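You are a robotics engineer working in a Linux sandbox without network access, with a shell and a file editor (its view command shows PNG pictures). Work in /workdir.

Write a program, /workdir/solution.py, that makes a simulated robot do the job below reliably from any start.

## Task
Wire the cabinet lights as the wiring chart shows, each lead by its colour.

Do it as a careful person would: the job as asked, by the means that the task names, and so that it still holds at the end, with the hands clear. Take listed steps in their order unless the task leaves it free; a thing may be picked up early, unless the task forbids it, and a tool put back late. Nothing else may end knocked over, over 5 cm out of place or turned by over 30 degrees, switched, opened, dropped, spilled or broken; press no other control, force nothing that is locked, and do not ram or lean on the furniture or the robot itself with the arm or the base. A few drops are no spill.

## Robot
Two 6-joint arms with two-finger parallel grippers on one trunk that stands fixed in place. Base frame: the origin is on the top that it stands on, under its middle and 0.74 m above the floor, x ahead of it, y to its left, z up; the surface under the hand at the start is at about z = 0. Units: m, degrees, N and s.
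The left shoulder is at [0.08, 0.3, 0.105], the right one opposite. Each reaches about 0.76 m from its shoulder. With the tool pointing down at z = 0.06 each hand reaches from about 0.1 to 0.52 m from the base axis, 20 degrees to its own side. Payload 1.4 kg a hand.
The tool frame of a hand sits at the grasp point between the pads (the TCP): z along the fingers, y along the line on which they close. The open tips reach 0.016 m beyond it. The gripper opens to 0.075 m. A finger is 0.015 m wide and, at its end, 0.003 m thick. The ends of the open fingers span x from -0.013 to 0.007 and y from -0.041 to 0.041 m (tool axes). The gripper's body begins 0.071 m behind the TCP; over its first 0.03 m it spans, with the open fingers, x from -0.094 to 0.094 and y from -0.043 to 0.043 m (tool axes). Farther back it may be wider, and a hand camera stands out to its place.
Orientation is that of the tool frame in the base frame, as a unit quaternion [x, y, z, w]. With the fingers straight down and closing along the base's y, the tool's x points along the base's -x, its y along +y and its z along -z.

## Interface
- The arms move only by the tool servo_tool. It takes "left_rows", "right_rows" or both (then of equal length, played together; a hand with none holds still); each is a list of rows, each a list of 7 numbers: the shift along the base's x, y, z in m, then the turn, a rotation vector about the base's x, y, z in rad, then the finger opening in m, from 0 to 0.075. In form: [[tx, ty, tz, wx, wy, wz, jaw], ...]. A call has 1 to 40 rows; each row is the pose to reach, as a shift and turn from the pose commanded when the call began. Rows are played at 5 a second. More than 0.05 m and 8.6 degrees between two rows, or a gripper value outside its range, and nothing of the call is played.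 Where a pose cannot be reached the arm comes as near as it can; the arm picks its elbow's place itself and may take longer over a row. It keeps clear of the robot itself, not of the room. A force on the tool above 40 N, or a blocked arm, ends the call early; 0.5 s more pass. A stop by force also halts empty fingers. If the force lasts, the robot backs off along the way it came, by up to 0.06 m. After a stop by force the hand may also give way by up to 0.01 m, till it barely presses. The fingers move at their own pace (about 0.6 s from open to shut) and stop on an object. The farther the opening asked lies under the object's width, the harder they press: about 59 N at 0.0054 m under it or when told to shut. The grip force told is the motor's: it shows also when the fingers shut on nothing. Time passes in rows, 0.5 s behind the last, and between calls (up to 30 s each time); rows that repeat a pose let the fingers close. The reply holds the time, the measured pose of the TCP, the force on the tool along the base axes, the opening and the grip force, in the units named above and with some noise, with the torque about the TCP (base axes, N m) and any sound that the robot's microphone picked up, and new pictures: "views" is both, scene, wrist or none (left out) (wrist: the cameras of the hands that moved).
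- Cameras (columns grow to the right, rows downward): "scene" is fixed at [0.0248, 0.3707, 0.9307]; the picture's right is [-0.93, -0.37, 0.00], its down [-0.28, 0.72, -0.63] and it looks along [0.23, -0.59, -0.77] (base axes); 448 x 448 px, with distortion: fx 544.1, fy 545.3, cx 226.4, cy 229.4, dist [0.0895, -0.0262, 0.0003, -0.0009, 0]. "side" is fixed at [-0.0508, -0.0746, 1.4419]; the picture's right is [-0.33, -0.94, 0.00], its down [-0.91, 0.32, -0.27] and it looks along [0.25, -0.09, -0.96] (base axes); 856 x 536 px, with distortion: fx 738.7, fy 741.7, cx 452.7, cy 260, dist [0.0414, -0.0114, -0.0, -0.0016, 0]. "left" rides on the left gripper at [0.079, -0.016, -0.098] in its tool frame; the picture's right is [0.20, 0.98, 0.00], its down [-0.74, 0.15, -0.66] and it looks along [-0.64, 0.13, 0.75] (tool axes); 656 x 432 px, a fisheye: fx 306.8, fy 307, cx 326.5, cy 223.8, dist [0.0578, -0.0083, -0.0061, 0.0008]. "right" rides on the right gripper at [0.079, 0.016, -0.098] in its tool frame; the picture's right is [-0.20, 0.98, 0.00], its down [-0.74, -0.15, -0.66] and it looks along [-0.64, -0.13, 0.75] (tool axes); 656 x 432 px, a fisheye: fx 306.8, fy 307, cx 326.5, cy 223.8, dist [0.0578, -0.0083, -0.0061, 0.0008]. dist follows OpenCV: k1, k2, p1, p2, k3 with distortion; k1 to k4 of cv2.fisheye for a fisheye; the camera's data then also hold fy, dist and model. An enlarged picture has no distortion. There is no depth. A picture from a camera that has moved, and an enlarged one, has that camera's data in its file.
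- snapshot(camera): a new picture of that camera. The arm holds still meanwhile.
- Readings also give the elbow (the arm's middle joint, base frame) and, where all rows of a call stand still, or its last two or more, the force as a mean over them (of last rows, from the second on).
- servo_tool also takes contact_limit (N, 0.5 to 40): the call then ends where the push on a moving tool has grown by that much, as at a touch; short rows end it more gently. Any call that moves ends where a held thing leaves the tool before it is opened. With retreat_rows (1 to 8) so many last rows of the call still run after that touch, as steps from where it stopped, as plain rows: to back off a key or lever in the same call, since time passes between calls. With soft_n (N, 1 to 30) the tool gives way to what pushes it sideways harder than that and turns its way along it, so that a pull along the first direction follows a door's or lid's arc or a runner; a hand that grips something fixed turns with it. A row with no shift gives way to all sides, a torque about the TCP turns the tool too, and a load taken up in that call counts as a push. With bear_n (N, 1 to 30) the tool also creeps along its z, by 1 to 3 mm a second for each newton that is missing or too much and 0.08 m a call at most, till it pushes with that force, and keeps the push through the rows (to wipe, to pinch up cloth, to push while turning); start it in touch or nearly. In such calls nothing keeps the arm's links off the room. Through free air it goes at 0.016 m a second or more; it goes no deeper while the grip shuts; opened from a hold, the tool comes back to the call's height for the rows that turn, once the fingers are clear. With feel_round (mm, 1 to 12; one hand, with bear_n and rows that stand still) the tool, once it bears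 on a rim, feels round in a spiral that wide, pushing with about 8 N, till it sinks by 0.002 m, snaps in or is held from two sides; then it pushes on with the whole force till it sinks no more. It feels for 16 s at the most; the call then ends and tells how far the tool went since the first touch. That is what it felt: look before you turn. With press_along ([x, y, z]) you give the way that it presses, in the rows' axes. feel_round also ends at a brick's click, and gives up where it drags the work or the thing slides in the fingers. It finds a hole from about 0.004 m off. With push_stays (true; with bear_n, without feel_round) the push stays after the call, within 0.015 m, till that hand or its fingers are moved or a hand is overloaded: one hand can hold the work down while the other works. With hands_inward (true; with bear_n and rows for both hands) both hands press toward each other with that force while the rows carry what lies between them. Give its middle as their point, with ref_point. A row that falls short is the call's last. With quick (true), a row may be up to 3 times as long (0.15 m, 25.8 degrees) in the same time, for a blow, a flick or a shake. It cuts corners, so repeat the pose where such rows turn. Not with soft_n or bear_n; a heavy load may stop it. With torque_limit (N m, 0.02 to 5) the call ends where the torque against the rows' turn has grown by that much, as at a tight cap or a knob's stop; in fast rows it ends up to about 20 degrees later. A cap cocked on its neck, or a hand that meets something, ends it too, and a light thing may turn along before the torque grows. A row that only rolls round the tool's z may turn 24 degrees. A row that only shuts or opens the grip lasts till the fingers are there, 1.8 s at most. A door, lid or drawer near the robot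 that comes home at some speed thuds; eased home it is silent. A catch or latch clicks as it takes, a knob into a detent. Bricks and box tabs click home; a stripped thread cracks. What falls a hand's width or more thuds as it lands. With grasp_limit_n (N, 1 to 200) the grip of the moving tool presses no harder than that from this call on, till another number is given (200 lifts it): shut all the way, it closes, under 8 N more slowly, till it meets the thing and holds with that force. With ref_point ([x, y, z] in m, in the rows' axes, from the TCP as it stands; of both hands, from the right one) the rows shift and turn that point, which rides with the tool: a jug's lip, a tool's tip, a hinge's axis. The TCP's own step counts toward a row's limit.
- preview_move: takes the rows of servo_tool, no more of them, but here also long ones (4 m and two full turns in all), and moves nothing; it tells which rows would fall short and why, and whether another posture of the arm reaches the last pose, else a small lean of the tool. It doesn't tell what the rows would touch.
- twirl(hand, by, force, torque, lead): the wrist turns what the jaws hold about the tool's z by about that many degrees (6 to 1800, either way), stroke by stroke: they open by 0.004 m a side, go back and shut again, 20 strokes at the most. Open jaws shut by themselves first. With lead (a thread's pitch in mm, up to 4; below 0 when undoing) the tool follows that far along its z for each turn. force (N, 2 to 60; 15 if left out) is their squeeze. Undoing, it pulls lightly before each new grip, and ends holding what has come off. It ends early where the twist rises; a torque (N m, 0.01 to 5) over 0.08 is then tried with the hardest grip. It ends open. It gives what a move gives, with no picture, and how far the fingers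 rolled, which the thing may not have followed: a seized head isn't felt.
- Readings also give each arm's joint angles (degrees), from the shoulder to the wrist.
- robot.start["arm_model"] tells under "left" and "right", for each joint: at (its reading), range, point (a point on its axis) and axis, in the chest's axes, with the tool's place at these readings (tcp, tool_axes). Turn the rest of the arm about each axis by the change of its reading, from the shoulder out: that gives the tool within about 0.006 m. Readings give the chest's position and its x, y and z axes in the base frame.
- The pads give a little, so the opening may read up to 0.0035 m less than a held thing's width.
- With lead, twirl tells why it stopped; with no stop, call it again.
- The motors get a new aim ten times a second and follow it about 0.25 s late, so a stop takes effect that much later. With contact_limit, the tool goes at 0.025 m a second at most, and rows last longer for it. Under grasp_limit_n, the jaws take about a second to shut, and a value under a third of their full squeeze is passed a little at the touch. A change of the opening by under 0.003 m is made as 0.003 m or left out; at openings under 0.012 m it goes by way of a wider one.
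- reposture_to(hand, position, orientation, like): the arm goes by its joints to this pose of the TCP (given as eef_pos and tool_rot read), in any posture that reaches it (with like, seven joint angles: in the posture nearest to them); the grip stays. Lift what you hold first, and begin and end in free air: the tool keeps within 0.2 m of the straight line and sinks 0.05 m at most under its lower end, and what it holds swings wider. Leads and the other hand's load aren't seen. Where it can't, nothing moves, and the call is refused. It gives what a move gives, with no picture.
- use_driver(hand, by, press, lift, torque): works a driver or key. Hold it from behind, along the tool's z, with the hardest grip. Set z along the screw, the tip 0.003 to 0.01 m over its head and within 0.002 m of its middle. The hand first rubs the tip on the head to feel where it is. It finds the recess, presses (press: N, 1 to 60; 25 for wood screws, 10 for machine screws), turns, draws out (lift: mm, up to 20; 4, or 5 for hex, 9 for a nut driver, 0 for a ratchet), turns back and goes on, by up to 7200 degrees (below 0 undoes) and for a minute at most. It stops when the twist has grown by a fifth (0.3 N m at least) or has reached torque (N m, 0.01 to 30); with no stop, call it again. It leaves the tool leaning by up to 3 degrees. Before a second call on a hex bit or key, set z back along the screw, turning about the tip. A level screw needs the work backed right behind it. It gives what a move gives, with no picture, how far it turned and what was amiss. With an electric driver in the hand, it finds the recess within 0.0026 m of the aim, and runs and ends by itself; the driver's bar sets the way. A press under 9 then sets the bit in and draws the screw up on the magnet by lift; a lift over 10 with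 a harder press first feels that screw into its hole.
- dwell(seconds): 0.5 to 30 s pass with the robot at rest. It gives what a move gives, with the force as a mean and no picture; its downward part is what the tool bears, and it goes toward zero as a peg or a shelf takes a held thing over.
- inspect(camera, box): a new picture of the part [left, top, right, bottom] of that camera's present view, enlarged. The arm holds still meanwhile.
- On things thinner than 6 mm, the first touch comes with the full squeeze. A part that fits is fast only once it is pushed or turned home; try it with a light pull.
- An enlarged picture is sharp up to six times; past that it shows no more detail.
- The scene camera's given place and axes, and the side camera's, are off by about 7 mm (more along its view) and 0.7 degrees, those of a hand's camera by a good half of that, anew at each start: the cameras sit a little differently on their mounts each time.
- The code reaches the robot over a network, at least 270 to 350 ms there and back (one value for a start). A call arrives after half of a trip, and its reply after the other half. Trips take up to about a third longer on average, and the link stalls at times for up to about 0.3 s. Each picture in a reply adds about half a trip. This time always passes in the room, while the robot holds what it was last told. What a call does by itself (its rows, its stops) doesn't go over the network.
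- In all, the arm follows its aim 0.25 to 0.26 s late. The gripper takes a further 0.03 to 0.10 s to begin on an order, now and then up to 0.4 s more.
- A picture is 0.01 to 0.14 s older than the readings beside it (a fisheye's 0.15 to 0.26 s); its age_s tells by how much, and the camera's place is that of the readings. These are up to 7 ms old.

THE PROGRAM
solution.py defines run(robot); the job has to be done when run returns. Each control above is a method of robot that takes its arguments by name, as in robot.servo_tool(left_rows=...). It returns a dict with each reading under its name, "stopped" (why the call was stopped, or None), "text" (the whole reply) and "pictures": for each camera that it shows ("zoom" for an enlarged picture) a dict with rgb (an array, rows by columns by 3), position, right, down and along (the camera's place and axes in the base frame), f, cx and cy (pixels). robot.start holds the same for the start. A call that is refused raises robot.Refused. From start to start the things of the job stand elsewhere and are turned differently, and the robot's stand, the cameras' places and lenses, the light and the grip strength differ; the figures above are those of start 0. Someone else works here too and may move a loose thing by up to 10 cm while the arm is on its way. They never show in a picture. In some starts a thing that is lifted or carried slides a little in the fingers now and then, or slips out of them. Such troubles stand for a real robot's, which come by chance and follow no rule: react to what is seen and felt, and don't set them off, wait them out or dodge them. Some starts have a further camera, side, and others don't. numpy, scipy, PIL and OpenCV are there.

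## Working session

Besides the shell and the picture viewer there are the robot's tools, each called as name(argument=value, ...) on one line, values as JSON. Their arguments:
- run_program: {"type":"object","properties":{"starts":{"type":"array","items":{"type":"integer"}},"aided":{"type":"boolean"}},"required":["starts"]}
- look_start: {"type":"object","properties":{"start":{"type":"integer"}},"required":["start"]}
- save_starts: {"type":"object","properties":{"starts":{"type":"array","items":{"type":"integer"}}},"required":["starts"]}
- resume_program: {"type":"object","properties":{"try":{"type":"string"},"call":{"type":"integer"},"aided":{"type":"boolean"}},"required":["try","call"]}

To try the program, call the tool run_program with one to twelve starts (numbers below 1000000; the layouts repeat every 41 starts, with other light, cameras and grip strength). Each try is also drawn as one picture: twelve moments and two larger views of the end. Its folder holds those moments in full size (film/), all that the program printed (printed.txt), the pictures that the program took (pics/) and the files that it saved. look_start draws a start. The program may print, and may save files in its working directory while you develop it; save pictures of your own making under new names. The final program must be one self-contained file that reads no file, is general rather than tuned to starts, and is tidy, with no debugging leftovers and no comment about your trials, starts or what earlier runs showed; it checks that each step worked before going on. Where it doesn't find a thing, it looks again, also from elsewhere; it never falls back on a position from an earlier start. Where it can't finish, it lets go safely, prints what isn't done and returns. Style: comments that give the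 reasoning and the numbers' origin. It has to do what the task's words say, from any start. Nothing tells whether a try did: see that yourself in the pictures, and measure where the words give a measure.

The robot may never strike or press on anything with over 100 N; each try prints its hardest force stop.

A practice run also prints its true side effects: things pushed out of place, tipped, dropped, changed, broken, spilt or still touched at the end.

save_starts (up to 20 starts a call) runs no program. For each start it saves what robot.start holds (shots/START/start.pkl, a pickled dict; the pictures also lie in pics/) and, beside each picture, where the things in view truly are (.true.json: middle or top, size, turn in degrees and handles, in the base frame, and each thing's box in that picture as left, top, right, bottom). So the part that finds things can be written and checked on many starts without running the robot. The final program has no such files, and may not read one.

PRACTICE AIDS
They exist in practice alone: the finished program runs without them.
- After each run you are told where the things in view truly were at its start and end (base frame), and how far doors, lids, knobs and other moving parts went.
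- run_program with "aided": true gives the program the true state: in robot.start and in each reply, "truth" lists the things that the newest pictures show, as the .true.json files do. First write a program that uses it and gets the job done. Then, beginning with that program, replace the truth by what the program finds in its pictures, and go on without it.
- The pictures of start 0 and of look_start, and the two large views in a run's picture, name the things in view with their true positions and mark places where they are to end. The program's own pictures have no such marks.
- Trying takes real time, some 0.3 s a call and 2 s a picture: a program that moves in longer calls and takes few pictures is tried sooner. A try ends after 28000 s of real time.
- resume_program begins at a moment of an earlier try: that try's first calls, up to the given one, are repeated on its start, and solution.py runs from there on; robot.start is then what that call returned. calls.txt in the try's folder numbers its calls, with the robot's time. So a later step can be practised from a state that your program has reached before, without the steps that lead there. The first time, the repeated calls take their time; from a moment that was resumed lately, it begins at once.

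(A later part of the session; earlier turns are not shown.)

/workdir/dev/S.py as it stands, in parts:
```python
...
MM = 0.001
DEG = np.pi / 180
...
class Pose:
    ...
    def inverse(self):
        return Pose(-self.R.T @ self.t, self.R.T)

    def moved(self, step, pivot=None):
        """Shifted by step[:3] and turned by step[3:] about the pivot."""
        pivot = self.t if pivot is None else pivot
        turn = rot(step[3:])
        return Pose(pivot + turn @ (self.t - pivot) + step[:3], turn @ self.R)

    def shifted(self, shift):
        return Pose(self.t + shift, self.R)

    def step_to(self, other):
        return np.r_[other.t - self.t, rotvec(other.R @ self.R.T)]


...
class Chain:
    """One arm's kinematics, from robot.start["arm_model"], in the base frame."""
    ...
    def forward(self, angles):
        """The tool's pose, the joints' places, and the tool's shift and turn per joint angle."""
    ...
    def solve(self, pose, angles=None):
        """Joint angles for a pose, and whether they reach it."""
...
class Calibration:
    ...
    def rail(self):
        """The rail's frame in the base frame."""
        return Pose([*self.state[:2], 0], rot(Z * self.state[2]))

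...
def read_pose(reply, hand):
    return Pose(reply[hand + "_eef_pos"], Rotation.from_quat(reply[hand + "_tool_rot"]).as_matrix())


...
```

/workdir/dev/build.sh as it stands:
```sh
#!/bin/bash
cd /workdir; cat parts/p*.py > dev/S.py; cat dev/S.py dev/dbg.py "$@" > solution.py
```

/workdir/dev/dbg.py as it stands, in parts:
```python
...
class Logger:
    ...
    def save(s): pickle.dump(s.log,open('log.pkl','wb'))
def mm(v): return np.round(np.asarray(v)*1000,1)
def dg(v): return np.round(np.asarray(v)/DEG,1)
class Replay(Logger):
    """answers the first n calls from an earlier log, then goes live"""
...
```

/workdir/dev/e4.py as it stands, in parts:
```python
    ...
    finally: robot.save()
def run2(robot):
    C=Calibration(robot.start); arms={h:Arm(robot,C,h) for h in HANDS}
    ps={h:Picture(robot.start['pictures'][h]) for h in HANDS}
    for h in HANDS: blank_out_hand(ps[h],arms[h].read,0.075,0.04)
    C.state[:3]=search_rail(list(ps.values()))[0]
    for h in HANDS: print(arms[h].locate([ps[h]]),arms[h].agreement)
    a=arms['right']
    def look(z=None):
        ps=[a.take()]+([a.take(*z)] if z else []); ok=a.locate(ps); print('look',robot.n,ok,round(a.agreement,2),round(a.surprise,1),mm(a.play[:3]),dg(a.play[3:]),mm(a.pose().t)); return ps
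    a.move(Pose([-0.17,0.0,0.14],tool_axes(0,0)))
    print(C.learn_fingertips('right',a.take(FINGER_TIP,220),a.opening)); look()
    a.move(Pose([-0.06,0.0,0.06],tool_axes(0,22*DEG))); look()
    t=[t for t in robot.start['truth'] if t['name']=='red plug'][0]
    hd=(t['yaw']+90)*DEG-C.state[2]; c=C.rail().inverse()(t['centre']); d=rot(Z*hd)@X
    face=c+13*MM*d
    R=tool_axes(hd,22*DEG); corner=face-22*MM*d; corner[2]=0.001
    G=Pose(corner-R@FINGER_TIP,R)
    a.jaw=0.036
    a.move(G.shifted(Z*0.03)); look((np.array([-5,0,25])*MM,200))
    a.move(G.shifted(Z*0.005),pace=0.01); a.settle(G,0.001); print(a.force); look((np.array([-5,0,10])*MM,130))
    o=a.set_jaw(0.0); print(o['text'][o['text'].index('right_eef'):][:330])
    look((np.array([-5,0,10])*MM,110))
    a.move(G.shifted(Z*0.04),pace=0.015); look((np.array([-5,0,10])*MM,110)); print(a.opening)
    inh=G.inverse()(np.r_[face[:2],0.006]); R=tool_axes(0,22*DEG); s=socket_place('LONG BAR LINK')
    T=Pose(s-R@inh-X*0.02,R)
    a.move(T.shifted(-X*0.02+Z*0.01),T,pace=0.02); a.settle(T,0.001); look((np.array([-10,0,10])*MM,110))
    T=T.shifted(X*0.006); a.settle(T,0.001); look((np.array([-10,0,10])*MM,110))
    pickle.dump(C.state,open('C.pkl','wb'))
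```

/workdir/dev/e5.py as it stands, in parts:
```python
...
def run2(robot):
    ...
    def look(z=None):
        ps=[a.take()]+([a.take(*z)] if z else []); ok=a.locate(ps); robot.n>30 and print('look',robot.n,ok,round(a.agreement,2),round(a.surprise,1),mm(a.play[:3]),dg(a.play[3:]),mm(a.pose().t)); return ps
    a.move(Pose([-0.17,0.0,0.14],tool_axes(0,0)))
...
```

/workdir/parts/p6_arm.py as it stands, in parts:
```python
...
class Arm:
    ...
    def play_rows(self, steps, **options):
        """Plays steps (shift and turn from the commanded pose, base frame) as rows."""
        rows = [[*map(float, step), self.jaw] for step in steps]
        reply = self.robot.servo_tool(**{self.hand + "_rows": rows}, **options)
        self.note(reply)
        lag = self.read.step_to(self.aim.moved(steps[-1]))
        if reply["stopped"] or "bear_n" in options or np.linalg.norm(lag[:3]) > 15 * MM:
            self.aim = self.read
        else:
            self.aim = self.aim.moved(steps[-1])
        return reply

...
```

```bash
cd /workdir; python - <<'E'
import pickle,glob
for f in sorted(glob.glob('runs/*/log.pkl')):
    L=pickle.load(open(f,'rb'))
    for i,(n,k,o) in enumerate(L):
        t=o.get('text','')
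        ex=[l for l in t.split('\n') if not l.startswith(('time','left_','right_','chest'))]
        if ex and n=='servo_tool': print(f[5:8],i,o.get('stopped'),ex)
print(L[29][2]['text'])
print(L[29][2].keys())
print({k:v for k,v in L[29][2].items() if k not in('text','truth','pictures')})
E
```

```text
004 0 None ["right joints allow a turn about the tool's z of: [110.0, -130.0]"]
004 1 None ["right joints allow a turn about the tool's z of: [110.0, -130.0]"]
004 2 None ["right joints allow a turn about the tool's z of: [110.0, -130.0]"]
004 6 None ["right joints allow a turn about the tool's z of: [110.0, -130.0]"]
004 7 None ["right joints allow a turn about the tool's z of: [110.0, -130.0]"]
004 8 None ["right joints allow a turn about the tool's z of: [110.0, -130.0]"]
004 12 None ['right hand out of reach, approached as far as the arm can: row 7 (row 7: joint 4 at its end (1 is at the shoulder); short by 0.029 m and 0.0 degrees)', "right joints allow a turn about the tool's z of: [110.0, -130.0]"]
004 13 None ['right hand out of reach, approached as far as the arm can: row 1 (row 1: joint 4 at its end (1 is at the shoulder); short by 0.029 m and 0.0 degrees)', "right joints allow a turn about the tool's z of: [110.0, -130.0]"]
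004 15 None ['right hand out of reach, approached as far as the arm can: row 1 (row 1: joint 4 at its end (1 is at the shoulder); short by 0.017 m and 6.0 degrees)', "right joints allow a turn about the tool's z of: [110.0, -130.0]"]
004 16 None ['right hand out of reach, approached as far as the arm can: row 1 (row 1: joint 4 at its end (1 is at the shoulder); short by 0.017 m and 6.0 degrees)', "right joints allow a turn about the tool's z of: [110.0, -130.0]"]
005 0 None ["right joints allow a turn about the tool's z of: [80.0, -160.0]"]
005 3 None ["right joints allow a turn about the tool's z of: [80.0, -160.0]"]
005 6 None ["right joints allow a turn about the tool's z of: [80.0, -160.0]"]
005 9 None ["right joints allow a turn about the tool's z of: [90.0, -150.0]"]
005 12 None ["right joints allow a turn about the tool's z of: [100.0, -140.0]"]
005 15 None ["right joints allow a turn about the tool's z of: [100.0, -140.0]"]
005 18 None ["right joints allow a turn about the tool's z of: [110.0, -130.0]"]
005 21 None ["right joints allow a turn about the tool's z of: [110.0, -130.0]"]
005 24 None ["right joints allow a turn about the tool's z of: [130.0, -110.0]"]
005 27 None ["right joints allow a turn about the tool's z of: [130.0, -110.0]"]
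005 30 None ["right joints allow a turn about the tool's z of: [140.0, -100.0]"]
005 33 None ["right joints allow a turn about the tool's z of: [140.0, -100.0]"]
005 36 None ["right joints allow a turn about the tool's z of: [150.0, -90.0]"]
005 39 None ["right joints allow a turn about the tool's z of: [150.0, -90.0]"]
005 42 None ["right joints allow a turn about the tool's z of: [160.0, -80.0]"]
005 45 None ["right joints allow a turn about the tool's z of: [160.0, -80.0]"]
005 48 None ["right joints allow a turn about the tool's z of: [120.0, -120.0]"]
005 49 None ["left joints allow a turn about the tool's z of: [150.0, -90.0]"]
005 52 None ["left joints allow a turn about the tool's z of: [140.0, -100.0]"]
005 55 None ["left joints allow a turn about the tool's z of: [150.0, -80.0]"]
005 58 None ["left joints allow a turn about the tool's z of: [150.0, -90.0]"]
005 61 None ["left joints allow a turn about the tool's z of: [160.0, -80.0]"]
005 64 None ["left joints allow a turn about the tool's z of: [160.0, -80.0]"]
005 67 None ["left joints allow a turn about the tool's z of: [140.0, -100.0]"]
005 68 None ["right joints allow a turn about the tool's z of: [70.0, -170.0]"]
005 69 None ["left joints allow a turn about the tool's z of: [60.0, -180.0]"]
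005 70 None ["left joints allow a turn about the tool's z of: [60.0, -180.0]"]
006 0 None ["right joints allow a turn about the tool's z of: [90.0, -160.0]"]
006 1 None ["right joints allow a turn about the tool's z of: [90.0, -160.0]"]
006 3 None ["right joints allow a turn about the tool's z of: [90.0, -160.0]"]
006 5 None ["right joints allow a turn about the tool's z of: [90.0, -160.0]"]
006 8 None ["right joints allow a turn about the tool's z of: [90.0, -150.0]"]
006 13 None ["right joints allow a turn about the tool's z of: [90.0, -150.0]"]
006 14 None ["right joints allow a turn about the tool's z of: [90.0, -150.0]"]
006 15 None ["right joints allow a turn about the tool's z of: [90.0, -150.0]"]
006 16 None ["right joints allow a turn about the tool's z of: [90.0, -150.0]"]
006 17 None ["right joints allow a turn about the tool's z of: [90.0, -150.0]"]
006 18 None ["right joints allow a turn about the tool's z of: [90.0, -150.0]"]
006 19 None ["right joints allow a turn about the tool's z of: [90.0, -150.0]"]
006 20 None ["right joints allow a turn about the tool's z of: [90.0, -150.0]"]
006 21 None ["right joints allow a turn about the tool's z of: [90.0, -150.0]"]
006 23 None ["right joints allow a turn about the tool's z of: [90.0, -150.0]"]
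006 24 None ["right joints allow a turn about the tool's z of: [90.0, -150.0]"]
006 25 None ["right joints allow a turn about the tool's z of: [90.0, -150.0]"]
006 26 None ["right joints allow a turn about the tool's z of: [90.0, -150.0]"]
006 27 None ["right joints allow a turn about the tool's z of: [90.0, -150.0]"]
006 28 None ["right joints allow a turn about the tool's z of: [90.0, -150.0]"]
006 29 None ["right joints allow a turn about the tool's z of: [90.0, -150.0]"]
006 30 None ["right joints allow a turn about the tool's z of: [90.0, -150.0]"]
006 31 None ["right joints allow a turn about the tool's z of: [90.0, -150.0]"]
006 33 None ["right joints allow a turn about the tool's z of: [90.0, -150.0]"]
006 34 None ["right joints allow a turn about the tool's z of: [90.0, -150.0]"]
006 35 None ["right joints allow a turn about the tool's z of: [90.0, -150.0]"]
006 36 None ["right joints allow a turn about the tool's z of: [90.0, -150.0]"]
006 37 None ["right joints allow a turn about the tool's z of: [90.0, -150.0]"]
006 38 None ["right joints allow a turn about the tool's z of: [90.0, -150.0]"]
006 39 None ["right joints allow a turn about the tool's z of: [90.0, -150.0]"]
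006 40 None ["right joints allow a turn about the tool's z of: [90.0, -150.0]"]
006 41 None ["right joints allow a turn about the tool's z of: [90.0, -150.0]"]
007 1 None ["right joints allow a turn about the tool's z of: [120.0, -130.0]"]
007 4 None ["right joints allow a turn about the tool's z of: [120.0, -120.0]"]
007 6 None ["right joints allow a turn about the tool's z of: [110.0, -130.0]"]
007 9 None ["right joints allow a turn about the tool's z of: [110.0, -130.0]"]
007 10 None ["right joints allow a turn about the tool's z of: [110.0, -130.0]"]
007 11 None ["right joints allow a turn about the tool's z of: [110.0, -130.0]"]
007 12 None ["right joints allow a turn about the tool's z of: [110.0, -130.0]"]
007 13 None ["right joints allow a turn about the tool's z of: [110.0, -130.0]"]
007 16 None ["right joints allow a turn about the tool's z of: [110.0, -130.0]"]
007 19 None ["right joints allow a turn about the tool's z of: [110.0, -130.0]"]
007 22 None ["right joints allow a turn about the tool's z of: [150.0, -90.0]"]
007 23 None ["right joints allow a turn about the tool's z of: [150.0, -90.0]"]
007 24 None ["right joints allow a turn about the tool's z of: [150.0, -90.0]"]
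007 25 None ["right joints allow a turn about the tool's z of: [150.0, -90.0]"]
007 28 None ["right joints allow a turn about the tool's z of: [150.0, -90.0]"]
007 29 None ["right joints allow a turn about the tool's z of: [150.0, -90.0]"]
008 1 None ["right joints allow a turn about the tool's z of: [120.0, -130.0]"]
008 4 None ["right joints allow a turn about the tool's z of: [120.0, -120.0]"]
008 6 None ["right joints allow a turn about the tool's z of: [110.0, -130.0]"]
008 9 None ["right joints allow a turn about the tool's z of: [110.0, -130.0]"]
008 10 None ["right joints allow a turn about the tool's z of: [110.0, -130.0]"]
008 11 None ["right joints allow a turn about the tool's z of: [110.0, -130.0]"]
008 12 None ["right joints allow a turn about the tool's z of: [110.0, -130.0]"]
008 13 None ["right joints allow a turn about the tool's z of: [110.0, -130.0]"]
008 16 None ["right joints allow a turn about the tool's z of: [110.0, -130.0]"]
008 19 None ["right joints allow a turn about the tool's z of: [110.0, -130.0]"]
008 22 None ["right joints allow a turn about the tool's z of: [150.0, -90.0]"]
008 23 None ["right joints allow a turn about the tool's z of: [150.0, -90.0]"]
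008 24 None ["right joints allow a turn about the tool's z of: [150.0, -90.0]"]
008 25 None ["right joints allow a turn about the tool's z of: [150.0, -90.0]"]
008 28 None ["right joints allow a turn about the tool's z of: [150.0, -90.0]"]
008 29 None ["right joints allow a turn about the tool's z of: [150.0, -90.0]"]
008 32 stopped in row 3 (right hand): it sank and bears again, or is held from two sides; the commanded pose is now the measured one ["right joints allow a turn about the tool's z of: [150.0, -90.0]", 'the right tool went since the first touch: [0.0086, 0.0008, 0.0031]', 'stopped in row 3 (right hand): it sank and bears again, or is held from two sides; the commanded pose is now the measured one']
008 35 None ["right joints allow a turn about the tool's z of: [150.0, -90.0]"]
008 38 None ["right joints allow a turn about the tool's z of: [150.0, -90.0]"]
009 1 None ["right joints allow a turn about the tool's z of: [120.0, -130.0]"]
009 4 None ["right joints allow a turn about the tool's z of: [120.0, -120.0]"]
009 6 None ["right joints allow a turn about the tool's z of: [110.0, -130.0]"]
009 9 None ["right joints allow a turn about the tool's z of: [110.0, -130.0]"]
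009 10 None ["right joints allow a turn about the tool's z of: [110.0, -130.0]"]
009 11 None ["right joints allow a turn about the tool's z of: [110.0, -130.0]"]
009 12 None ["right joints allow a turn about the tool's z of: [110.0, -130.0]"]
009 13 None ["right joints allow a turn about the tool's z of: [110.0, -130.0]"]
009 16 None ["right joints allow a turn about the tool's z of: [110.0, -130.0]"]
009 19 None ["right joints allow a turn about the tool's z of: [110.0, -130.0]"]
009 22 None ["right joints allow a turn about the tool's z of: [150.0, -90.0]"]
009 23 None ["right joints allow a turn about the tool's z of: [150.0, -90.0]"]
009 24 None ["right joints allow a turn about the tool's z of: [150.0, -90.0]"]
009 25 None ["right joints allow a turn about the tool's z of: [150.0, -90.0]"]
009 28 None ["right joints allow a turn about the tool's z of: [150.0, -90.0]"]
009 29 None ["right joints allow a turn about the tool's z of: [150.0, -90.0]"]
009 32 stopped in row 3 (right hand): it sank and bears again, or is held from two sides; the commanded pose is now the measured one ["right joints allow a turn about the tool's z of: [150.0, -90.0]", 'the right tool went since the first touch: [0.0086, 0.0008, 0.0031]', 'stopped in row 3 (right hand): it sank and bears again, or is held from two sides; the commanded pose is now the measured one']
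009 35 None ["right joints allow a turn about the tool's z of: [150.0, -90.0]"]
009 36 None ["right joints allow a turn about the tool's z of: [150.0, -90.0]"]
009 37 None ["right joints allow a turn about the tool's z of: [150.0, -90.0]"]
009 38 None ["right joints allow a turn about the tool's z of: [150.0, -90.0]"]
009 39 None ["right joints allow a turn about the tool's z of: [150.0, -90.0]"]
009 40 None ["right joints allow a turn about the tool's z of: [150.0, -90.0]"]
009 41 None ["right joints allow a turn about the tool's z of: [150.0, -90.0]"]
009 42 None ["right joints allow a turn about the tool's z of: [150.0, -90.0]"]
009 43 None ["right joints allow a turn about the tool's z of: [150.0, -90.0]"]
009 46 None ["right joints allow a turn about the tool's z of: [150.0, -90.0]"]
009 47 None ["right joints allow a turn about the tool's z of: [150.0, -90.0]"]
009 50 None ["right joints allow a turn about the tool's z of: [150.0, -90.0]"]
010 1 None ["right joints allow a turn about the tool's z of: [120.0, -130.0]"]
010 4 None ["right joints allow a turn about the tool's z of: [120.0, -120.0]"]
010 6 None ["right joints allow a turn about the tool's z of: [110.0, -130.0]"]
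010 9 None ["right joints allow a turn about the tool's z of: [110.0, -130.0]"]
010 10 None ["right joints allow a turn about the tool's z of: [110.0, -130.0]"]
010 11 None ["right joints allow a turn about the tool's z of: [110.0, -130.0]"]
010 12 None ["right joints allow a turn about the tool's z of: [110.0, -130.0]"]
010 13 None ["right joints allow a turn about the tool's z of: [110.0, -130.0]"]
010 16 None ["right joints allow a turn about the tool's z of: [110.0, -130.0]"]
010 19 None ["right joints allow a turn about the tool's z of: [110.0, -130.0]"]
010 22 None ["right joints allow a turn about the tool's z of: [150.0, -90.0]"]
010 23 None ["right joints allow a turn about the tool's z of: [150.0, -90.0]"]
010 24 None ["right joints allow a turn about the tool's z of: [150.0, -90.0]"]
010 25 None ["right joints allow a turn about the tool's z of: [150.0, -90.0]"]
010 28 None ["right joints allow a turn about the tool's z of: [150.0, -90.0]"]
010 29 None ["right joints allow a turn about the tool's z of: [150.0, -90.0]"]
010 32 stopped in row 3 (right hand): it sank and bears again, or is held from two sides; the commanded pose is now the measured one ["right joints allow a turn about the tool's z of: [150.0, -90.0]", 'the right tool went since the first touch: [0.0086, 0.0008, 0.0031]', 'stopped in row 3 (right hand): it sank and bears again, or is held from two sides; the commanded pose is now the measured one']
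010 35 None ["right joints allow a turn about the tool's z of: [140.0, -90.0]"]
010 36 None ["right joints allow a turn about the tool's z of: [140.0, -100.0]"]
010 37 stopped in row 5 (right hand): the force on the tool passed its limit at 93 N (the readings are from after the stop); the commanded pose is now the measured one ["right joints allow a turn about the tool's z of: [0.0, -100.0]", 'stops so far: 1, the hardest at 93 N', 'stopped in row 5 (right hand): the force on the tool passed its limit at 93 N (the readings are from after the stop); the commanded pose is now the measured one']
010 40 None ["right joints allow a turn about the tool's z of: [0.0, -100.0]", 'stops so far: 1, the hardest at 93 N']
010 43 None ['right hand out of reach, approached as far as the arm can: row 1 (row 1: joint 4 at its end (1 is at the shoulder); short by 0.014 m and 2.0 degrees)', "right joints allow a turn about the tool's z of: [0.0, -100.0]", 'stops so far: 1, the hardest at 93 N']
time: 34.8
left_eef_pos: [0.3995, 0.2963, 0.1207]
left_tool_rot: [-0.003, 1.0, -0.004, 0.004]
left_wrist_force: [-0.8, -0.5, -0.6]
left_wrist_torque: [0.02, -0.02, -0.02]
left_grip_width: 0.075
left_grasp_force: 0.0
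left_joint angles: [0.3, 24.6, 0.0, 75.5, 79.5, 89.5, 0.7]
left_elbow: [0.19, 0.2989, 0.3448]
right_eef_pos: [0.3991, -0.4806, 0.0433]
right_tool_rot: [-0.013, 0.983, -0.017, 0.184]
right_wrist_force: [-0.5, 0.3, 2.0]
right_wrist_torque: [0.02, 0.08, 0.02]
right_grip_width: 0.0106
right_grasp_force: 59.1
right_joint angles: [-28.6, 17.2, 0.0, 103.4, 39.8, 81.4, -28.6]
right_elbow: [0.146, -0.3472, 0.357]
right joints allow a turn about the tool's z of: [150.0, -90.0]
chest position: [0.0001, -0.0, 0.1049]
chest axes: [[1.0, 0.0, 0.0], [0.0, 1.0, 0.0], [0.0, 0.0, 1.0]]
dict_keys(['stopped', 'text', 'time', 'left_eef_pos', 'left_tool_rot', 'left_wrist_force', 'left_wrist_torque', 'left_grip_width', 'left_grasp_force', 'left_joint angles', 'left_elbow', 'right_eef_pos', 'right_tool_rot', 'right_wrist_force', 'right_wrist_torque', 'right_grip_width', 'right_grasp_force', 'right_joint angles', 'right_elbow', "right joints allow a turn about the tool's z of", 'chest position', 'chest axes', 'truth', 'pictures'])
{'stopped': None, 'time': 34.8, 'left_eef_pos': [0.3995, 0.2963, 0.1207], 'left_tool_rot': [-0.003, 1.0, -0.004, 0.004], 'left_wrist_force': [-0.8, -0.5, -0.6], 'left_wrist_torque': [0.02, -0.02, -0.02], 'left_grip_width': 0.075, 'left_grasp_force': 0.0, 'left_joint angles': [0.3, 24.6, 0.0, 75.5, 79.5, 89.5, 0.7], 'left_elbow': [0.19, 0.2989, 0.3448], 'right_eef_pos': [0.3991, -0.4806, 0.0433], 'right_tool_rot': [-0.013, 0.983, -0.017, 0.184], 'right_wrist_force': [-0.5, 0.3, 2.0], 'right_wrist_torque': [0.02, 0.08, 0.02], 'right_grip_width': 0.0106, 'right_grasp_force': 59.1, 'right_joint angles': [-28.6, 17.2, 0.0, 103.4, 39.8, 81.4, -28.6], 'right_elbow': [0.146, -0.3472, 0.357], "right joints allow a turn about the tool's z of": [150.0, -90.0], 'chest position': [0.0001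, -0.0, 0.1049], 'chest axes': [[1.0, 0.0, 0.0], [0.0, 1.0, 0.0], [0.0, 0.0, 1.0]]}
```

```bash
cd /workdir; python - <<'E'
s=open('parts/p6_arm.py').read()
s=s.replace('''        lag = self.read.step_to(self.aim.moved(steps[-1]))
        if reply["stopped"] or "bear_n" in options or np.linalg.norm(lag[:3]) > 15 * MM:
            self.aim = self.read
        else:
            self.aim = self.aim.moved(steps[-1])
''','''        self.aim = self.read if reply["stopped"] else self.aim.moved(steps[-1])
''')
open('parts/p6_arm.py','w').write(s)
e=open('dev/e4.py').read().replace("    pickle.dump(C.state,open('C.pkl','wb'))\n","    return C,a,look,T\n").replace('def run2(','def prefix(').replace("print('look'","robot.n>30 and print('look'")
open('dev/pre.py','w').write(e)
E
cat > dev/e7.py <<'E'
np.set_printoptions(suppress=True,linewidth=200)
K=np.array([80,80,80,40,10,10.])
def run(robot):
    robot=Replay(robot,'007_start0',31)
    try: run2(robot)
    finally: robot.save()
def plug(robot): return [(t['centre'],t['yaw'],t['tilt']) for t in robot.truth if t['name']=='red plug' and t['centre'][2]>0.015]
def run2(robot):
    C,a,look,T=prefix(robot)
    ax=C.rail().R[:,0]
    P0=a.read; tip=P0.inverse()(P0.t+ax*0.023-Z*0.014)
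    def state(o,tag):
        q,_=a.chain.solve(a.read,a.angles); qc,_=a.chain.solve(a.aim,q); tool,_,J=a.chain.forward(q)
        W=np.r_[o['right_wrist_force'],o['right_wrist_torque']]
        s=P0.step_to(a.read)
        print(tag,'d',mm(a.read(tip)-P0(tip)),dg(s[3:]),'F',W[:3],'tau',(-J.T@W).round(2),'Kdq',(K*(qc-q)).round(2),plug(robot),o['stopped'],[l for l in o['text'].split('\n') if not l.startswith(('time','left','right','chest'))])
    def press(P,F,rows=3):
        q,_=a.chain.solve(P,a.angles); tool,_,J=a.chain.forward(q)
        tau=J.T@np.r_[F,np.cross(P.R@tip,F)]
        cmd=P.moved(tool.step_to(a.chain.forward(q+tau/K)[0]))
        step=a.aim.step_to(cmd)
        return a.play_rows([step*min(1,(i+1)/rows) for i in range(rows+1)],views='wrist')
    o=press(P0.shifted(ax*0.006),ax*0); state(o,0)
    for f in (3,6,8,10,12,14,16):
        d=(a.read(tip)-P0(tip))@ax
        o=press(P0.shifted(ax*d),ax*f); state(o,f)
    look((np.array([-10,0,10])*MM,110))
E
dev/build.sh dev/pre.py dev/e7.py
```

```text
(no output)
```

resume_program(try="007_start0", call=31, aided=true)

```text
start 0: the program ran to its end; ended at 56 s after 10 calls; force stops 0; side effects: lt red lead a is still touched; picture: runs/011_start0/film.png
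truly, at the start (base frame, m): grey lead middle [0.257, -0.252, 0.003]; grey plug middle [0.336, -0.165, 0.006], turned -64.0 degrees; grey plug middle [0.363, -0.258, 0.006], turned -67.0 degrees; black lead middle [0.191, -0.036, 0.002]; black plug middle [0.253, 0.057, 0.006], turned -60.0 degrees; black plug middle [0.303, -0.029, 0.006], turned -60.0 degrees; white lead middle [0.162, -0.555, 0.002]; white plug middle [0.218, -0.458, 0.006], turned -56.0 degrees; white plug middle [0.273, -0.54, 0.006], turned -56.0 degrees; red lead middle [0.248, -0.353, 0.003]; red plug middle [0.35, -0.324, 0.006], turned -104.0 degrees; red plug middle [0.342, -0.425, 0.006], turned -106.0 degrees; wiring chart middle [0.649, -0.273, 0.133], turned -91.0 degrees; pine offcut middle [0.66, 0.18, 0.01], turned -92.0 degrees
truly, at the end (base frame, m): grey lead middle [0.308, -0.333, 0.006]; grey plug middle [0.317, -0.211, 0.006], turned -22.0 degrees; grey plug middle [0.374, -0.269, 0.006], turned -15.0 degrees; black lead middle [0.191, -0.036, 0.002]; black plug middle [0.253, 0.057, 0.006], turned -60.0 degrees; black plug middle [0.303, -0.029, 0.006], turned -60.0 degrees; white lead middle [0.162, -0.555, 0.002]; white plug middle [0.218, -0.458, 0.006], turned -56.0 degrees; white plug middle [0.273, -0.54, 0.006], turned -56.0 degrees; red lead middle [0.3, -0.433, 0.014]; red plug middle [0.418, -0.469, 0.042], turned -89.0 degrees; red plug middle [0.354, -0.442, 0.006], turned -73.0 degrees; wiring chart middle [0.649, -0.273, 0.133], turned -91.0 degrees; pine offcut middle [0.66, 0.18, 0.01], turned -92.0 degrees; pine offcut middle [0.665, -0.74, 0.01], turned -87.0 degrees
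True 0.8133120059911232
True 0.9089386212920385
True
[-1.4  0.5 -0.3]
right_eef_pos: [0.3418, -0.3295, 0.0204]
right_tool_rot: [0.116, 0.973, -0.045, 0.192]
right_wrist_force: [-0.5, 0.5, -0.6]
right_mean force: [-0.09, 0.25, -0.27]
right_wrist_torque: [0.02, -0.01, 0.03]
right_grip_width: 0.0106
right_grasp_force: 59.4
right_joint angles: [-3.7, -2.9, 0.0, 132.3, 28.7, 96.2, 8.7]
right_elbow: [0.
0.0106
look 31 True 0.76 2.0 [-0.1  0.5  0.6] [ 0.  -0.1 -0.1] [ -35.8 -199.9   43.6]
0 d [ 5.4 -0.7  0.5] [-0.1 -0.4  0.2] F [-4.   1.6 -0.2] tau [ 0.19 -0.3  -1.36 -1.01 -0.1  -0.07] Kdq [ 0.3   0.46 -0.6   0.28  0.04  0.07] [([0.411, -0.482, 0.03], -90.0, 91)] None []
3 d [11.6  2.2  4.4] [ 0.1 -1.4  0.9] F [-2.4  1.2 -1.4] tau [ 0.03 -0.65 -1.21 -0.68 -0.03 -0.07] Kdq [ 0.2   0.14 -0.38 -0.31 -0.09  0.06] [([0.417, -0.48, 0.034], -90.0, 91)] None []
6 d [12.9  4.9  6.6] [ 0.5 -0.2  1. ] F [-8.8  0.8 -1.3] tau [ 1.28 -0.92 -2.85 -2.01 -0.56 -0.06] Kdq [ 0.56  0.33 -0.56 -2.34 -0.39  0.08] [([0.417, -0.477, 0.036], -90.0, 90)] None []
8 d [13.4  6.6  7.6] [0.5 0.1 1.3] F [-9.9 -0.3 -2.2] tau [ 1.86 -1.29 -3.27 -2.19 -0.86 -0.02] Kdq [ 0.65  0.26 -0.76 -3.26 -0.57  0.09] [([0.417, -0.476, 0.037], -90.0, 89)] None []
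10 d [13.7  8.8  8.9] [0.6 0.5 1.6] F [-7.  -2.3 -0.3] tau [ 2.01 -0.4  -1.67 -1.28 -0.96  0.13] Kdq [ 0.59  0.13 -0.77 -4.23 -0.75  0.11] [([0.418, -0.474, 0.038], -89.0, 89)] None []
12 d [14.2 10.7 10.1] [0.6 0.6 1.9] F [-7.5 -4.8 -0.8] tau [ 2.98 -0.58 -1.65 -1.18 -1.4   0.22] Kdq [ 0.62  0.09 -1.03 -4.98 -0.92  0.11] [([0.418, -0.472, 0.039], -89.0, 89)] None []
14 d [14.8 12.3 11.6] [0.8 0.7 2. ] F [-13.5   0.5  -3.7] tau [ 2.16 -2.07 -4.82 -3.2  -1.13 -0.06] Kdq [ 0.77 -0.04 -1.06 -5.84 -1.07  0.1 ] [([0.418, -0.471, 0.04], -89.0, 88)] None []
16 d [15.4 14.3 13.6] [1.  0.7 2.3] F [-14.6  -1.   -2.3] tau [ 2.8  -1.53 -4.49 -3.22 -1.38  0.04] Kdq [ 0.92  0.1  -1.33 -6.64 -1.2   0.11] [([0.418, -0.469, 0.042], -89.0, 88)] None []
look 41 True 0.77 43.1 [-3.3 -1.  -0.8] [ 0.   0.4 -0.6] [ -25.1 -189.    56.1]
```

```bash
cd /workdir; cat > dev/t8.py <<'E'
from S import *
import pickle,sys
np.set_printoptions(suppress=True,linewidth=200)
for run in sys.argv[1:]:
    L=pickle.load(open(f'runs/{run}/log.pkl','rb')); ch=Chain(L[0][2],'right'); aim=read_pose(L[0][2],'right'); D=[];T=[]
    for i,(n,k,o) in enumerate(L):
        if n!='servo_tool' or 'right_rows' not in k: continue
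        p=read_pose(o,'right'); q0=np.array(o['right_joint angles'])[Chain.JOINTS]*DEG
        aim=p if o['stopped'] else aim.moved(np.array(k['right_rows'][-1][:6]))
        q,_=ch.solve(p,q0); qc,_=ch.solve(aim,q); J=ch.forward(q)[2]
        W=np.r_[o['right_wrist_force'],o['right_wrist_torque']]
        print(i,'dq',((qc-q)/DEG).round(2),'tau',(-J.T@W).round(2),'dx',(p.step_to(aim)[:3]*1000).round(1),'F',W[:3])
E
python dev/t8.py 006_start0 | head -50
```

```text
Traceback (most recent call last):
  File "/workdir/dev/t8.py", line 5, in <module>
    L=pickle.load(open(f'runs/{run}/log.pkl','rb')); ch=Chain(L[0][2],'right'); aim=read_pose(L[0][2],'right'); D=[];T=[]
                                                        ~~~~~^^^^^^^^^^^^^^^^^
  File "/workdir/dev/S.py", line 167, in __init__
    model = start["arm_model"][hand]
            ~~~~~^^^^^^^^^^^^^
KeyError: 'arm_model'
```

```bash
cd /workdir; python dev/t8.py 009_start0 011_start0 | cut -c1-170; python - <<'E'
import pickle
for r in ('004','005','006'):
    L=pickle.load(open(f'/workdir/runs/{r}_start0/log.pkl','rb')); print(r,len(L),L[0][0],type(L[0]))
E
```

```text
1 dq [-0.05  0.22 -0.33  0.38  0.34  0.32] tau [ 0.09  0.12  1.    0.75 -0.09  0.1 ] dx [-0.1 -0.9  0.8] F [ 3.3 -0.6  1.1]
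4 dq [-0.08  0.3  -0.49 -0.36  0.23  0.21] tau [-0.06  0.25  0.43  0.14 -0.01  0.08] dx [ 4.  -0.6  1.3] F [0.7 0.  1. ]
6 dq [ 0.02 -0.04 -0.06 -0.24  0.37  0.87] tau [-0.21  0.11  0.93  0.73  0.09 -0.01] dx [ 1.4 -0.4  0.7] F [ 3.2  0.3 -0.2]
9 dq [-0.07  0.42 -0.01 -0.47  0.32  0.46] tau [ 0.21  0.36  0.36 -0.04 -0.12  0.06] dx [ 1.4 -1.  -1.4] F [-0.2 -0.8  1.8]
10 dq [ 0.03  0.22  0.05 -0.85  0.29  0.66] tau [ 0.07  0.4   0.67  0.24 -0.06  0.05] dx [ 3.  -0.4 -0.5] F [ 0.9 -0.5  1.4]
11 dq [ 0.01  0.06 -0.1  -0.39  0.22  0.31] tau [ 0.08  0.39  1.05  0.55 -0.05  0.05] dx [ 2.1 -0.5  0.6] F [ 2.4 -0.7  1. ]
12 dq [ 0.04  0.08 -0.24  0.19  0.16  0.02] tau [ 0.01 -0.6  -1.   -0.39  0.02 -0.02] dx [ 0.5 -0.3  0.7] F [-1.4  0.2 -2. ]
13 dq [ 0.13  0.07 -0.2   0.78  0.13 -0.12] tau [-0.08 -0.16 -0.54 -0.32  0.06 -0.03] dx [-2.1  0.3  0. ] F [-1.4  0.5 -0.3]
16 dq [ 0.04  0.09 -0.23  0.77  0.1  -0.19] tau [-0.16 -0.19 -0.34 -0.15  0.11  0.  ] dx [-2.  -0.1  0. ] F [-0.5  0.5 -0.6]
19 dq [ 0.04 -0.06 -0.37  0.64  0.04 -0.14] tau [-0.06 -0.49 -0.11  0.35  0.08 -0.06] dx [-0.6  0.   1.6] F [ 1.7  0.1 -2.4]
22 dq [-0.01  0.28 -0.49 -0.35 -0.41  0.09] tau [-0.09 -0.29 -1.28 -0.99 -0.02 -0.1 ] dx [ 3.9 -0.8  0.9] F [-3.3  2.1  0. ]
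23 dq [-0.03  0.04 -0.01 -0.62 -0.55  0.11] tau [-0.14 -0.13 -0.92 -0.74  0.05 -0.09] dx [3.  0.1 0.3] F [-2.5  1.8  0.2]
24 dq [-0.07 -0.18  0.09 -0.43 -0.64  0.09] tau [ 0.6   0.35  0.95  0.62 -0.28  0.12] dx [2.  0.6 1. ] F [ 1.5 -2.6  0.6]
25 dq [-0.01 -0.32  0.12 -0.37 -0.5   0.13] tau [ 0.16  0.19  1.1   0.86 -0.1   0.07] dx [1.7 0.7 1.7] F [ 3.  -2.  -0.1]
28 dq [ 0.13  0.13  0.01 -0.43 -0.01  0.12] tau [-0.21 -0.47 -1.45 -1.04  0.11 -0.13] dx [ 1.8  0.1 -0.5] F [-3.3  2.4 -0.5]
29 dq [ 0.2   0.24 -0.07 -0.31  0.19  0.08] tau [-0.03  0.61  0.31 -0.13 -0.    0.  ] dx [ 1.6  0.1 -1. ] F [-0.5  0.3  2. ]
32 dq [0. 0. 0. 0. 0. 0.] tau [ 0.19 -0.1  -0.55 -0.53 -0.08 -0.02] dx [0. 0. 0.] F [-1.9  0.4  0.2]
35 dq [  4.16  14.01 -22.19  19.28   7.15   4.08] tau [ 0.17 -0.23 -1.2  -0.94 -0.05 -0.08] dx [21.3  1.2  5.2] F [-3.6  1.4  0.1]
36 dq [  3.95  14.03 -22.16  19.46   6.95   4.12] tau [-0.07 -0.72 -1.64 -1.05  0.04 -0.1 ] dx [19.8  1.2  4.4] F [-3.5  2.  -1.2]
37 dq [  3.94  14.13 -22.39  19.54   7.04   4.21] tau [ 0.08 -0.18 -1.03 -0.81 -0.02 -0.04] dx [20.1  1.   4.4] F [-3.1  1.3  0.1]
38 dq [  3.96  14.24 -22.71  19.93   6.99   4.24] tau [-0.13 -0.34 -1.16 -0.84  0.09 -0.04] dx [20.   1.6  4.6] F [-2.9  1.7 -0.3]
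39 dq [  3.91  14.47 -23.04  20.16   6.98   4.16] tau [ 0.11 -0.65 -1.54 -0.99 -0.05 -0.02] dx [20.2  1.4  4.3] F [-3.7  1.4 -1.1]
40 dq [  3.88  14.58 -23.33  20.09   6.67   3.99] tau [ 0.37 -0.18 -1.58 -1.26 -0.11 -0.02] dx [21.7  1.3  4.6] F [-5.4  1.5  0.3]
41 dq [  3.87  14.56 -23.2   19.52   6.53   4.03] tau [ 0.61  0.08 -1.58 -1.38 -0.25 -0.02] dx [23.1  1.1  4.1] F [-6.4  1.4  1. ]
42 dq [  3.92  14.68 -23.4   19.26   6.46   4.01] tau [ 0.62  0.5  -1.05 -1.16 -0.21 -0.01] dx [24.9  1.1  4.1] F [-5.7  1.   2. ]
43 dq [  3.83  14.69 -23.42  18.81   6.04   4.01] tau [ 0.29  0.97 -0.96 -1.34 -0.09 -0.05] dx [26.6  1.   4. ] F [-6.2  2.2  3.4]
46 dq [  3.86  14.02 -22.57  19.2    6.23   3.74] tau [-0.42  1.42  1.47  0.52  0.19 -0.01] dx [22.2  2.2  5.2] F [1.8 0.3 3.5]
47 dq [  3.83  14.15 -23.09  20.16   6.15   3.81] tau [ 0.11  0.42  0.95  0.59 -0.05  0.08] dx [21.   2.9  6.2] F [ 2.  -1.4  0.8]
50 dq [  4.11  14.51 -22.46  19.61   6.88   3.9 ] tau [-0.12 -0.62 -0.49 -0.05  0.09 -0.04] dx [17.7  2.8  7. ] F [ 0.2  0.3 -1.8]
1 dq [-0.05  0.22 -0.33  0.38  0.34  0.32] tau [ 0.09  0.12  1.    0.75 -0.09  0.1 ] dx [-0.1 -0.9  0.8] F [ 3.3 -0.6  1.1]
4 dq [-0.08  0.3  -0.49 -0.36  0.23  0.21] tau [-0.06  0.25  0.43  0.14 -0.01  0.08] dx [ 4.  -0.6  1.3] F [0.7 0.  1. ]
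6 dq [ 0.02 -0.04 -0.06 -0.24  0.37  0.87] tau [-0.21  0.11  0.93  0.73  0.09 -0.01] dx [ 1.4 -0.4  0.7] F [ 3.2  0.3 -0.2]
9 dq [-0.07  0.42 -0.01 -0.47  0.32  0.46] tau [ 0.21  0.36  0.36 -0.04 -0.12  0.06] dx [ 1.4 -1.  -1.4] F [-0.2 -0.8  1.8]
10 dq [ 0.03  0.22  0.05 -0.85  0.29  0.66] tau [ 0.07  0.4   0.67  0.24 -0.06  0.05] dx [ 3.  -0.4 -0.5] F [ 0.9 -0.5  1.4]
11 dq [ 0.01  0.06 -0.1  -0.39  0.22  0.31] tau [ 0.08  0.39  1.05  0.55 -0.05  0.05] dx [ 2.1 -0.5  0.6] F [ 2.4 -0.7  1. ]
12 dq [ 0.04  0.08 -0.24  0.19  0.16  0.02] tau [ 0.01 -0.6  -1.   -0.39  0.02 -0.02] dx [ 0.5 -0.3  0.7] F [-1.4  0.2 -2. ]
13 dq [ 0.13  0.07 -0.2   0.78  0.13 -0.12] tau [-0.08 -0.16 -0.54 -0.32  0.06 -0.03] dx [-2.1  0.3  0. ] F [-1.4  0.5 -0.3]
16 dq [ 0.04  0.09 -0.23  0.77  0.1  -0.19] tau [-0.16 -0.19 -0.34 -0.15  0.11  0.  ] dx [-2.  -0.1  0. ] F [-0.5  0.5 -0.6]
19 dq [ 0.04 -0.06 -0.37  0.64  0.04 -0.14] tau [-0.06 -0.49 -0.11  0.35  0.08 -0.06] dx [-0.6  0.   1.6] F [ 1.7  0.1 -2.4]
22 dq [-0.01  0.28 -0.49 -0.35 -0.41  0.09] tau [-0.09 -0.29 -1.28 -0.99 -0.02 -0.1 ] dx [ 3.9 -0.8  0.9] F [-3.3  2.1  0. ]
23 dq [-0.03  0.04 -0.01 -0.62 -0.55  0.11] tau [-0.14 -0.13 -0.92 -0.74  0.05 -0.09] dx [3.  0.1 0.3] F [-2.5  1.8  0.2]
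24 dq [-0.07 -0.18  0.09 -0.43 -0.64  0.09] tau [ 0.6   0.35  0.95  0.62 -0.28  0.12] dx [2.  0.6 1. ] F [ 1.5 -2.6  0.6]
25 dq [-0.01 -0.32  0.12 -0.37 -0.5   0.13] tau [ 0.16  0.19  1.1   0.86 -0.1   0.07] dx [1.7 0.7 1.7] F [ 3.  -2.  -0.1]
28 dq [ 0.13  0.13  0.01 -0.43 -0.01  0.12] tau [-0.21 -0.47 -1.45 -1.04  0.11 -0.13] dx [ 1.8  0.1 -0.5] F [-3.3  2.4 -0.5]
29 dq [ 0.2   0.24 -0.07 -0.31  0.19  0.08] tau [-0.03  0.61  0.31 -0.13 -0.    0.  ] dx [ 1.6  0.1 -1. ] F [-0.5  0.3  2. ]
32 dq [ 0.22  0.33 -0.43  0.39  0.23  0.41] tau [ 0.19 -0.3  -1.36 -1.01 -0.1  -0.07] dx [ 0.7  0.9 -0.3] F [-4.   1.6 -0.2]
33 dq [ 0.14  0.1  -0.27 -0.45 -0.53  0.33] tau [ 0.03 -0.65 -1.21 -0.68 -0.03 -0.07] dx [4.  1.  1.2] F [-2.4  1.2 -1.4]
34 dq [ 0.4   0.23 -0.4  -3.35 -2.21  0.45] tau [ 1.28 -0.92 -2.85 -2.01 -0.56 -0.06] dx [18.2  1.4  3.8] F [-8.8  0.8 -1.3]
35 dq [ 0.46  0.18 -0.54 -4.67 -3.26  0.53] tau [ 1.86 -1.29 -3.27 -2.19 -0.86 -0.02] dx [25.2  1.9  6.4] F [-9.9 -0.3 -2.2]
36 dq [ 0.42  0.1  -0.55 -6.06 -4.32  0.62] tau [ 2.01 -0.4  -1.67 -1.28 -0.96  0.13] dx [31.6  2.1  8.8] F [-7.  -2.3 -0.3]
37 dq [ 0.44  0.06 -0.74 -7.14 -5.28  0.61] tau [ 2.98 -0.58 -1.65 -1.18 -1.4   0.22] dx [37.6  2.6 11.6] F [-7.5 -4.8 -0.8]
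38 dq [ 0.55 -0.03 -0.76 -8.37 -6.11  0.57] tau [ 2.16 -2.07 -4.82 -3.2  -1.13 -0.06] dx [43.4  3.5 14.1] F [-13.5   0.5  -3.7]
39 dq [ 0.66  0.07 -0.95 -9.52 -6.88  0.63] tau [ 2.8  -1.53 -4.49 -3.22 -1.38  0.04] dx [49.5  4.1 16.4] F [-14.6  -1.   -2.3]
004 19 servo_tool <class 'tuple'>
005 75 servo_tool <class 'tuple'>
006 43 servo_tool <class 'tuple'>
```

```bash
cd /workdir; python - <<'E'
s=open('dev/e7.py').read()
s=s.replace("K=np.array([80,80,80,40,10,10.])","K=np.array([240,240,240,20,10,10.])")
s=s.replace("""    o=press(P0.shifted(ax*0.006),ax*0); state(o,0)
    for f in (3,6,8,10,12,14,16):""","""    P0=P0.shifted(Y*0.003-Z*0.0005)
    o=press(P0.shifted(ax*0.006),ax*0); state(o,0)
    o=press(P0.shifted(ax*0.012),ax*0); state(o,0)
    for f in (2,4,6,8,10,12,14,16):""")
s=s.replace(",views='wrist')",",views='scene')")
open('dev/e7.py','w').write(s)
E
dev/build.sh dev/pre.py dev/e7.py
```

```text
(no output)
```

resume_program(try="007_start0", call=31, aided=true)

```text
start 0: the program ran to its end; ended at 59 s after 12 calls; force stops 0; side effects: lt red lead a is still touched; picture: runs/012_start0/film.png
truly, at the start (base frame, m): grey lead middle [0.257, -0.252, 0.003]; grey plug middle [0.336, -0.165, 0.006], turned -64.0 degrees; grey plug middle [0.363, -0.258, 0.006], turned -67.0 degrees; black lead middle [0.191, -0.036, 0.002]; black plug middle [0.253, 0.057, 0.006], turned -60.0 degrees; black plug middle [0.303, -0.029, 0.006], turned -60.0 degrees; white lead middle [0.162, -0.555, 0.002]; white plug middle [0.218, -0.458, 0.006], turned -56.0 degrees; white plug middle [0.273, -0.54, 0.006], turned -56.0 degrees; red lead middle [0.248, -0.353, 0.003]; red plug middle [0.35, -0.324, 0.006], turned -104.0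 degrees; red plug middle [0.342, -0.425, 0.006], turned -106.0 degrees; wiring chart middle [0.649, -0.273, 0.133], turned -91.0 degrees; pine offcut middle [0.66, 0.18, 0.01], turned -92.0 degrees
truly, at the end (base frame, m): grey lead middle [0.311, -0.335, 0.005]; grey plug middle [0.317, -0.212, 0.006], turned -22.0 degrees; grey plug middle [0.375, -0.269, 0.006], turned -14.0 degrees; black lead middle [0.191, -0.036, 0.002]; black plug middle [0.253, 0.057, 0.006], turned -60.0 degrees; black plug middle [0.303, -0.029, 0.006], turned -60.0 degrees; white lead middle [0.162, -0.555, 0.002]; white plug middle [0.218, -0.458, 0.006], turned -56.0 degrees; white plug middle [0.273, -0.54, 0.006], turned -56.0 degrees; red lead middle [0.305, -0.435, 0.011]; red plug middle [0.422, -0.48, 0.031], turned -90.0 degrees; red plug middle [0.355, -0.442, 0.006], turned -72.0 degrees; pine offcut middle [0.66, 0.18, 0.01], turned -92.0 degrees; wiring chart middle [0.649, -0.273, 0.133], turned -91.0 degrees; pine offcut middle [0.665, -0.74, 0.01], turned -87.0 degrees
True 0.8133120059911232
True 0.9089386212920385
True
[-1.4  0.5 -0.3]
right_eef_pos: [0.3418, -0.3295, 0.0204]
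right_tool_rot: [0.116, 0.973, -0.045, 0.192]
right_wrist_force: [-0.5, 0.5, -0.6]
right_mean force: [-0.09, 0.25, -0.27]
right_wrist_torque: [0.02, -0.01, 0.03]
right_grip_width: 0.0106
right_grasp_force: 59.4
right_joint angles: [-3.7, -2.9, 0.0, 132.3, 28.7, 96.2, 8.7]
right_elbow: [0.
0.0106
look 31 True 0.76 2.0 [-0.1  0.5  0.6] [ 0.  -0.1 -0.1] [ -35.8 -199.9   43.6]
0 d [5.9 0.  0.4] [ 0.1 -0.2  0.3] F [-4.   1.6 -0.2] tau [ 0.15 -0.3  -1.36 -1.   -0.06 -0.06] Kdq [ 0.64  0.6  -0.6   0.04  0.06  0.06] [([0.412, -0.478, 0.03], -90.0, 91)] None []
0 d [11.4 -0.7  0.3] [-0.3 -0.1  0.2] F [-3.7  2.1 -1.4] tau [-0.08 -0.77 -1.72 -1.08  0.01 -0.09] Kdq [ 0.25  1.05 -1.36  0.1  -0.02  0.06] [([0.417, -0.479, 0.03], -91.0, 90)] None []
2 d [11.8 -1.   1.1] [-0.3 -0.2  0.2] F [-3.   0.5 -1.1] tau [ 0.36 -0.59 -1.22 -0.74 -0.2  -0.01] Kdq [ 0.6   0.6  -0.9  -0.37 -0.18  0.05] [([0.417, -0.48, 0.03], -91.0, 90)] None []
4 d [13.5 -0.9  1.1] [-0.3 -0.4  0.2] F [-6.3  1.8 -2.1] tau [ 0.53 -1.22 -2.64 -1.68 -0.34 -0.09] Kdq [ 0.62 -0.13 -0.78 -0.79 -0.34  0.04] [([0.418, -0.48, 0.03], -91.0, 90)] None []
6 d [14.9 -0.6  1.5] [-0.3 -0.4  0.4] F [-8.8 -0.1 -3.3] tau [ 1.59 -1.73 -3.38 -2.04 -0.73  0.01] Kdq [ 1.15 -0.01 -1.26 -1.29 -0.48  0.08] [([0.419, -0.48, 0.03], -90.0, 90)] None []
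8 d [15.9 -0.8  1.7] [-0.4 -0.5  0.5] F [-5.  -1.5 -1.1] tau [ 1.5  -0.79 -1.63 -1.11 -0.75  0.  ] Kdq [ 1.67  0.74 -2.96 -1.68 -0.65  0.11] [([0.42, -0.48, 0.03], -90.0, 90)] None []
10 d [16.6 -0.7  2.1] [-0.3 -0.2  0.4] F [-10.9  -1.3  -2. ] tau [ 2.4  -1.34 -3.43 -2.32 -1.15  0.08] Kdq [ 2.02 -0.02 -2.   -2.29 -0.82  0.09] [([0.42, -0.48, 0.03], -90.0, 89)] None []
12 d [18.6 -0.6  2.4] [-0.3 -0.4  0.6] F [-13.4  -0.8  -4.2] tau [ 2.75 -2.36 -4.85 -3.05 -1.32 -0.02] Kdq [ 2.11 -0.73 -1.67 -2.73 -0.97  0.1 ] [([0.421, -0.48, 0.03], -90.0, 89)] None []
14 d [19.7 -0.1  2.6] [-0.1 -0.2  0.6] F [-17.   -0.6  -2.1] tau [ 3.25 -1.73 -5.23 -3.73 -1.48  0.02] Kdq [ 2.75 -0.62 -2.15 -3.29 -1.1   0.1 ] [([0.422, -0.48, 0.031], -90.0, 89)] None []
16 d [20.5  0.3  3.1] [-0.2 -0.2  0.7] F [-14.5  -3.8  -1. ] tau [ 4.01 -1.19 -3.88 -2.89 -1.78  0.1 ] Kdq [ 2.76 -0.08 -3.2  -3.74 -1.28  0.11] [([0.422, -0.48, 0.031], -90.0, 88)] None []
look 43 True 0.73 55.7 [-3.6 -1.6 -0.5] [ 0.1  0.5 -0.6] [ -20.6 -199.7   44.6]
```

```bash
cd /workdir; ls runs/008_start0/pics runs/012_start0/pics | grep png; cat dev/mont.py | head -30
```

```text
038_zoom.png
041_right.png
042_zoom.png
044_right.png
045_zoom.png
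048_right.png
049_zoom.png
039_zoom.png
040_scene.png
041_scene.png
042_scene.png
043_scene.png
044_scene.png
045_scene.png
046_scene.png
047_scene.png
048_scene.png
049_scene.png
050_right.png
051_zoom.png
import sys, cv2, numpy as np
def montage(ims, cols, scale=1.0, labels=None):
    ims=[cv2.resize(i,None,fx=scale,fy=scale,interpolation=cv2.INTER_AREA if scale<1 else cv2.INTER_CUBIC) for i in ims]
    h=max(i.shape[0] for i in ims); w=max(i.shape[1] for i in ims)
    rows=(len(ims)+cols-1)//cols
    out=np.zeros((rows*h,cols*w,3),np.uint8)
    for k,i in enumerate(ims):
        if i.ndim==2: i=cv2.cvtColor(i,cv2.COLOR_GRAY2BGR)
        r,c=divmod(k,cols); out[r*h:r*h+i.shape[0],c*w:c*w+i.shape[1]]=i
        if labels: cv2.putText(out,str(labels[k]),(c*w+4,r*h+16),0,0.55,(0,255,255),2)
    return out
if __name__=='__main__':
    out,cols,scale=sys.argv[1],int(sys.argv[2]),float(sys.argv[3])
    fs=sys.argv[4:]
    cv2.imwrite(out,montage([cv2.imread(f) for f in fs],cols,scale,[f.replace('shots/','').replace('/pics/',' ').replace('.png','')[-22:] for f in fs]))
```

```bash
cd /workdir; python dev/mont.py dev/m.png 2 0.9 runs/008_start0/pics/042_zoom.png runs/008_start0/pics/045_zoom.png runs/008_start0/pics/049_zoom.png runs/012_start0/pics/051_zoom.png
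```

```text
(no output)
```

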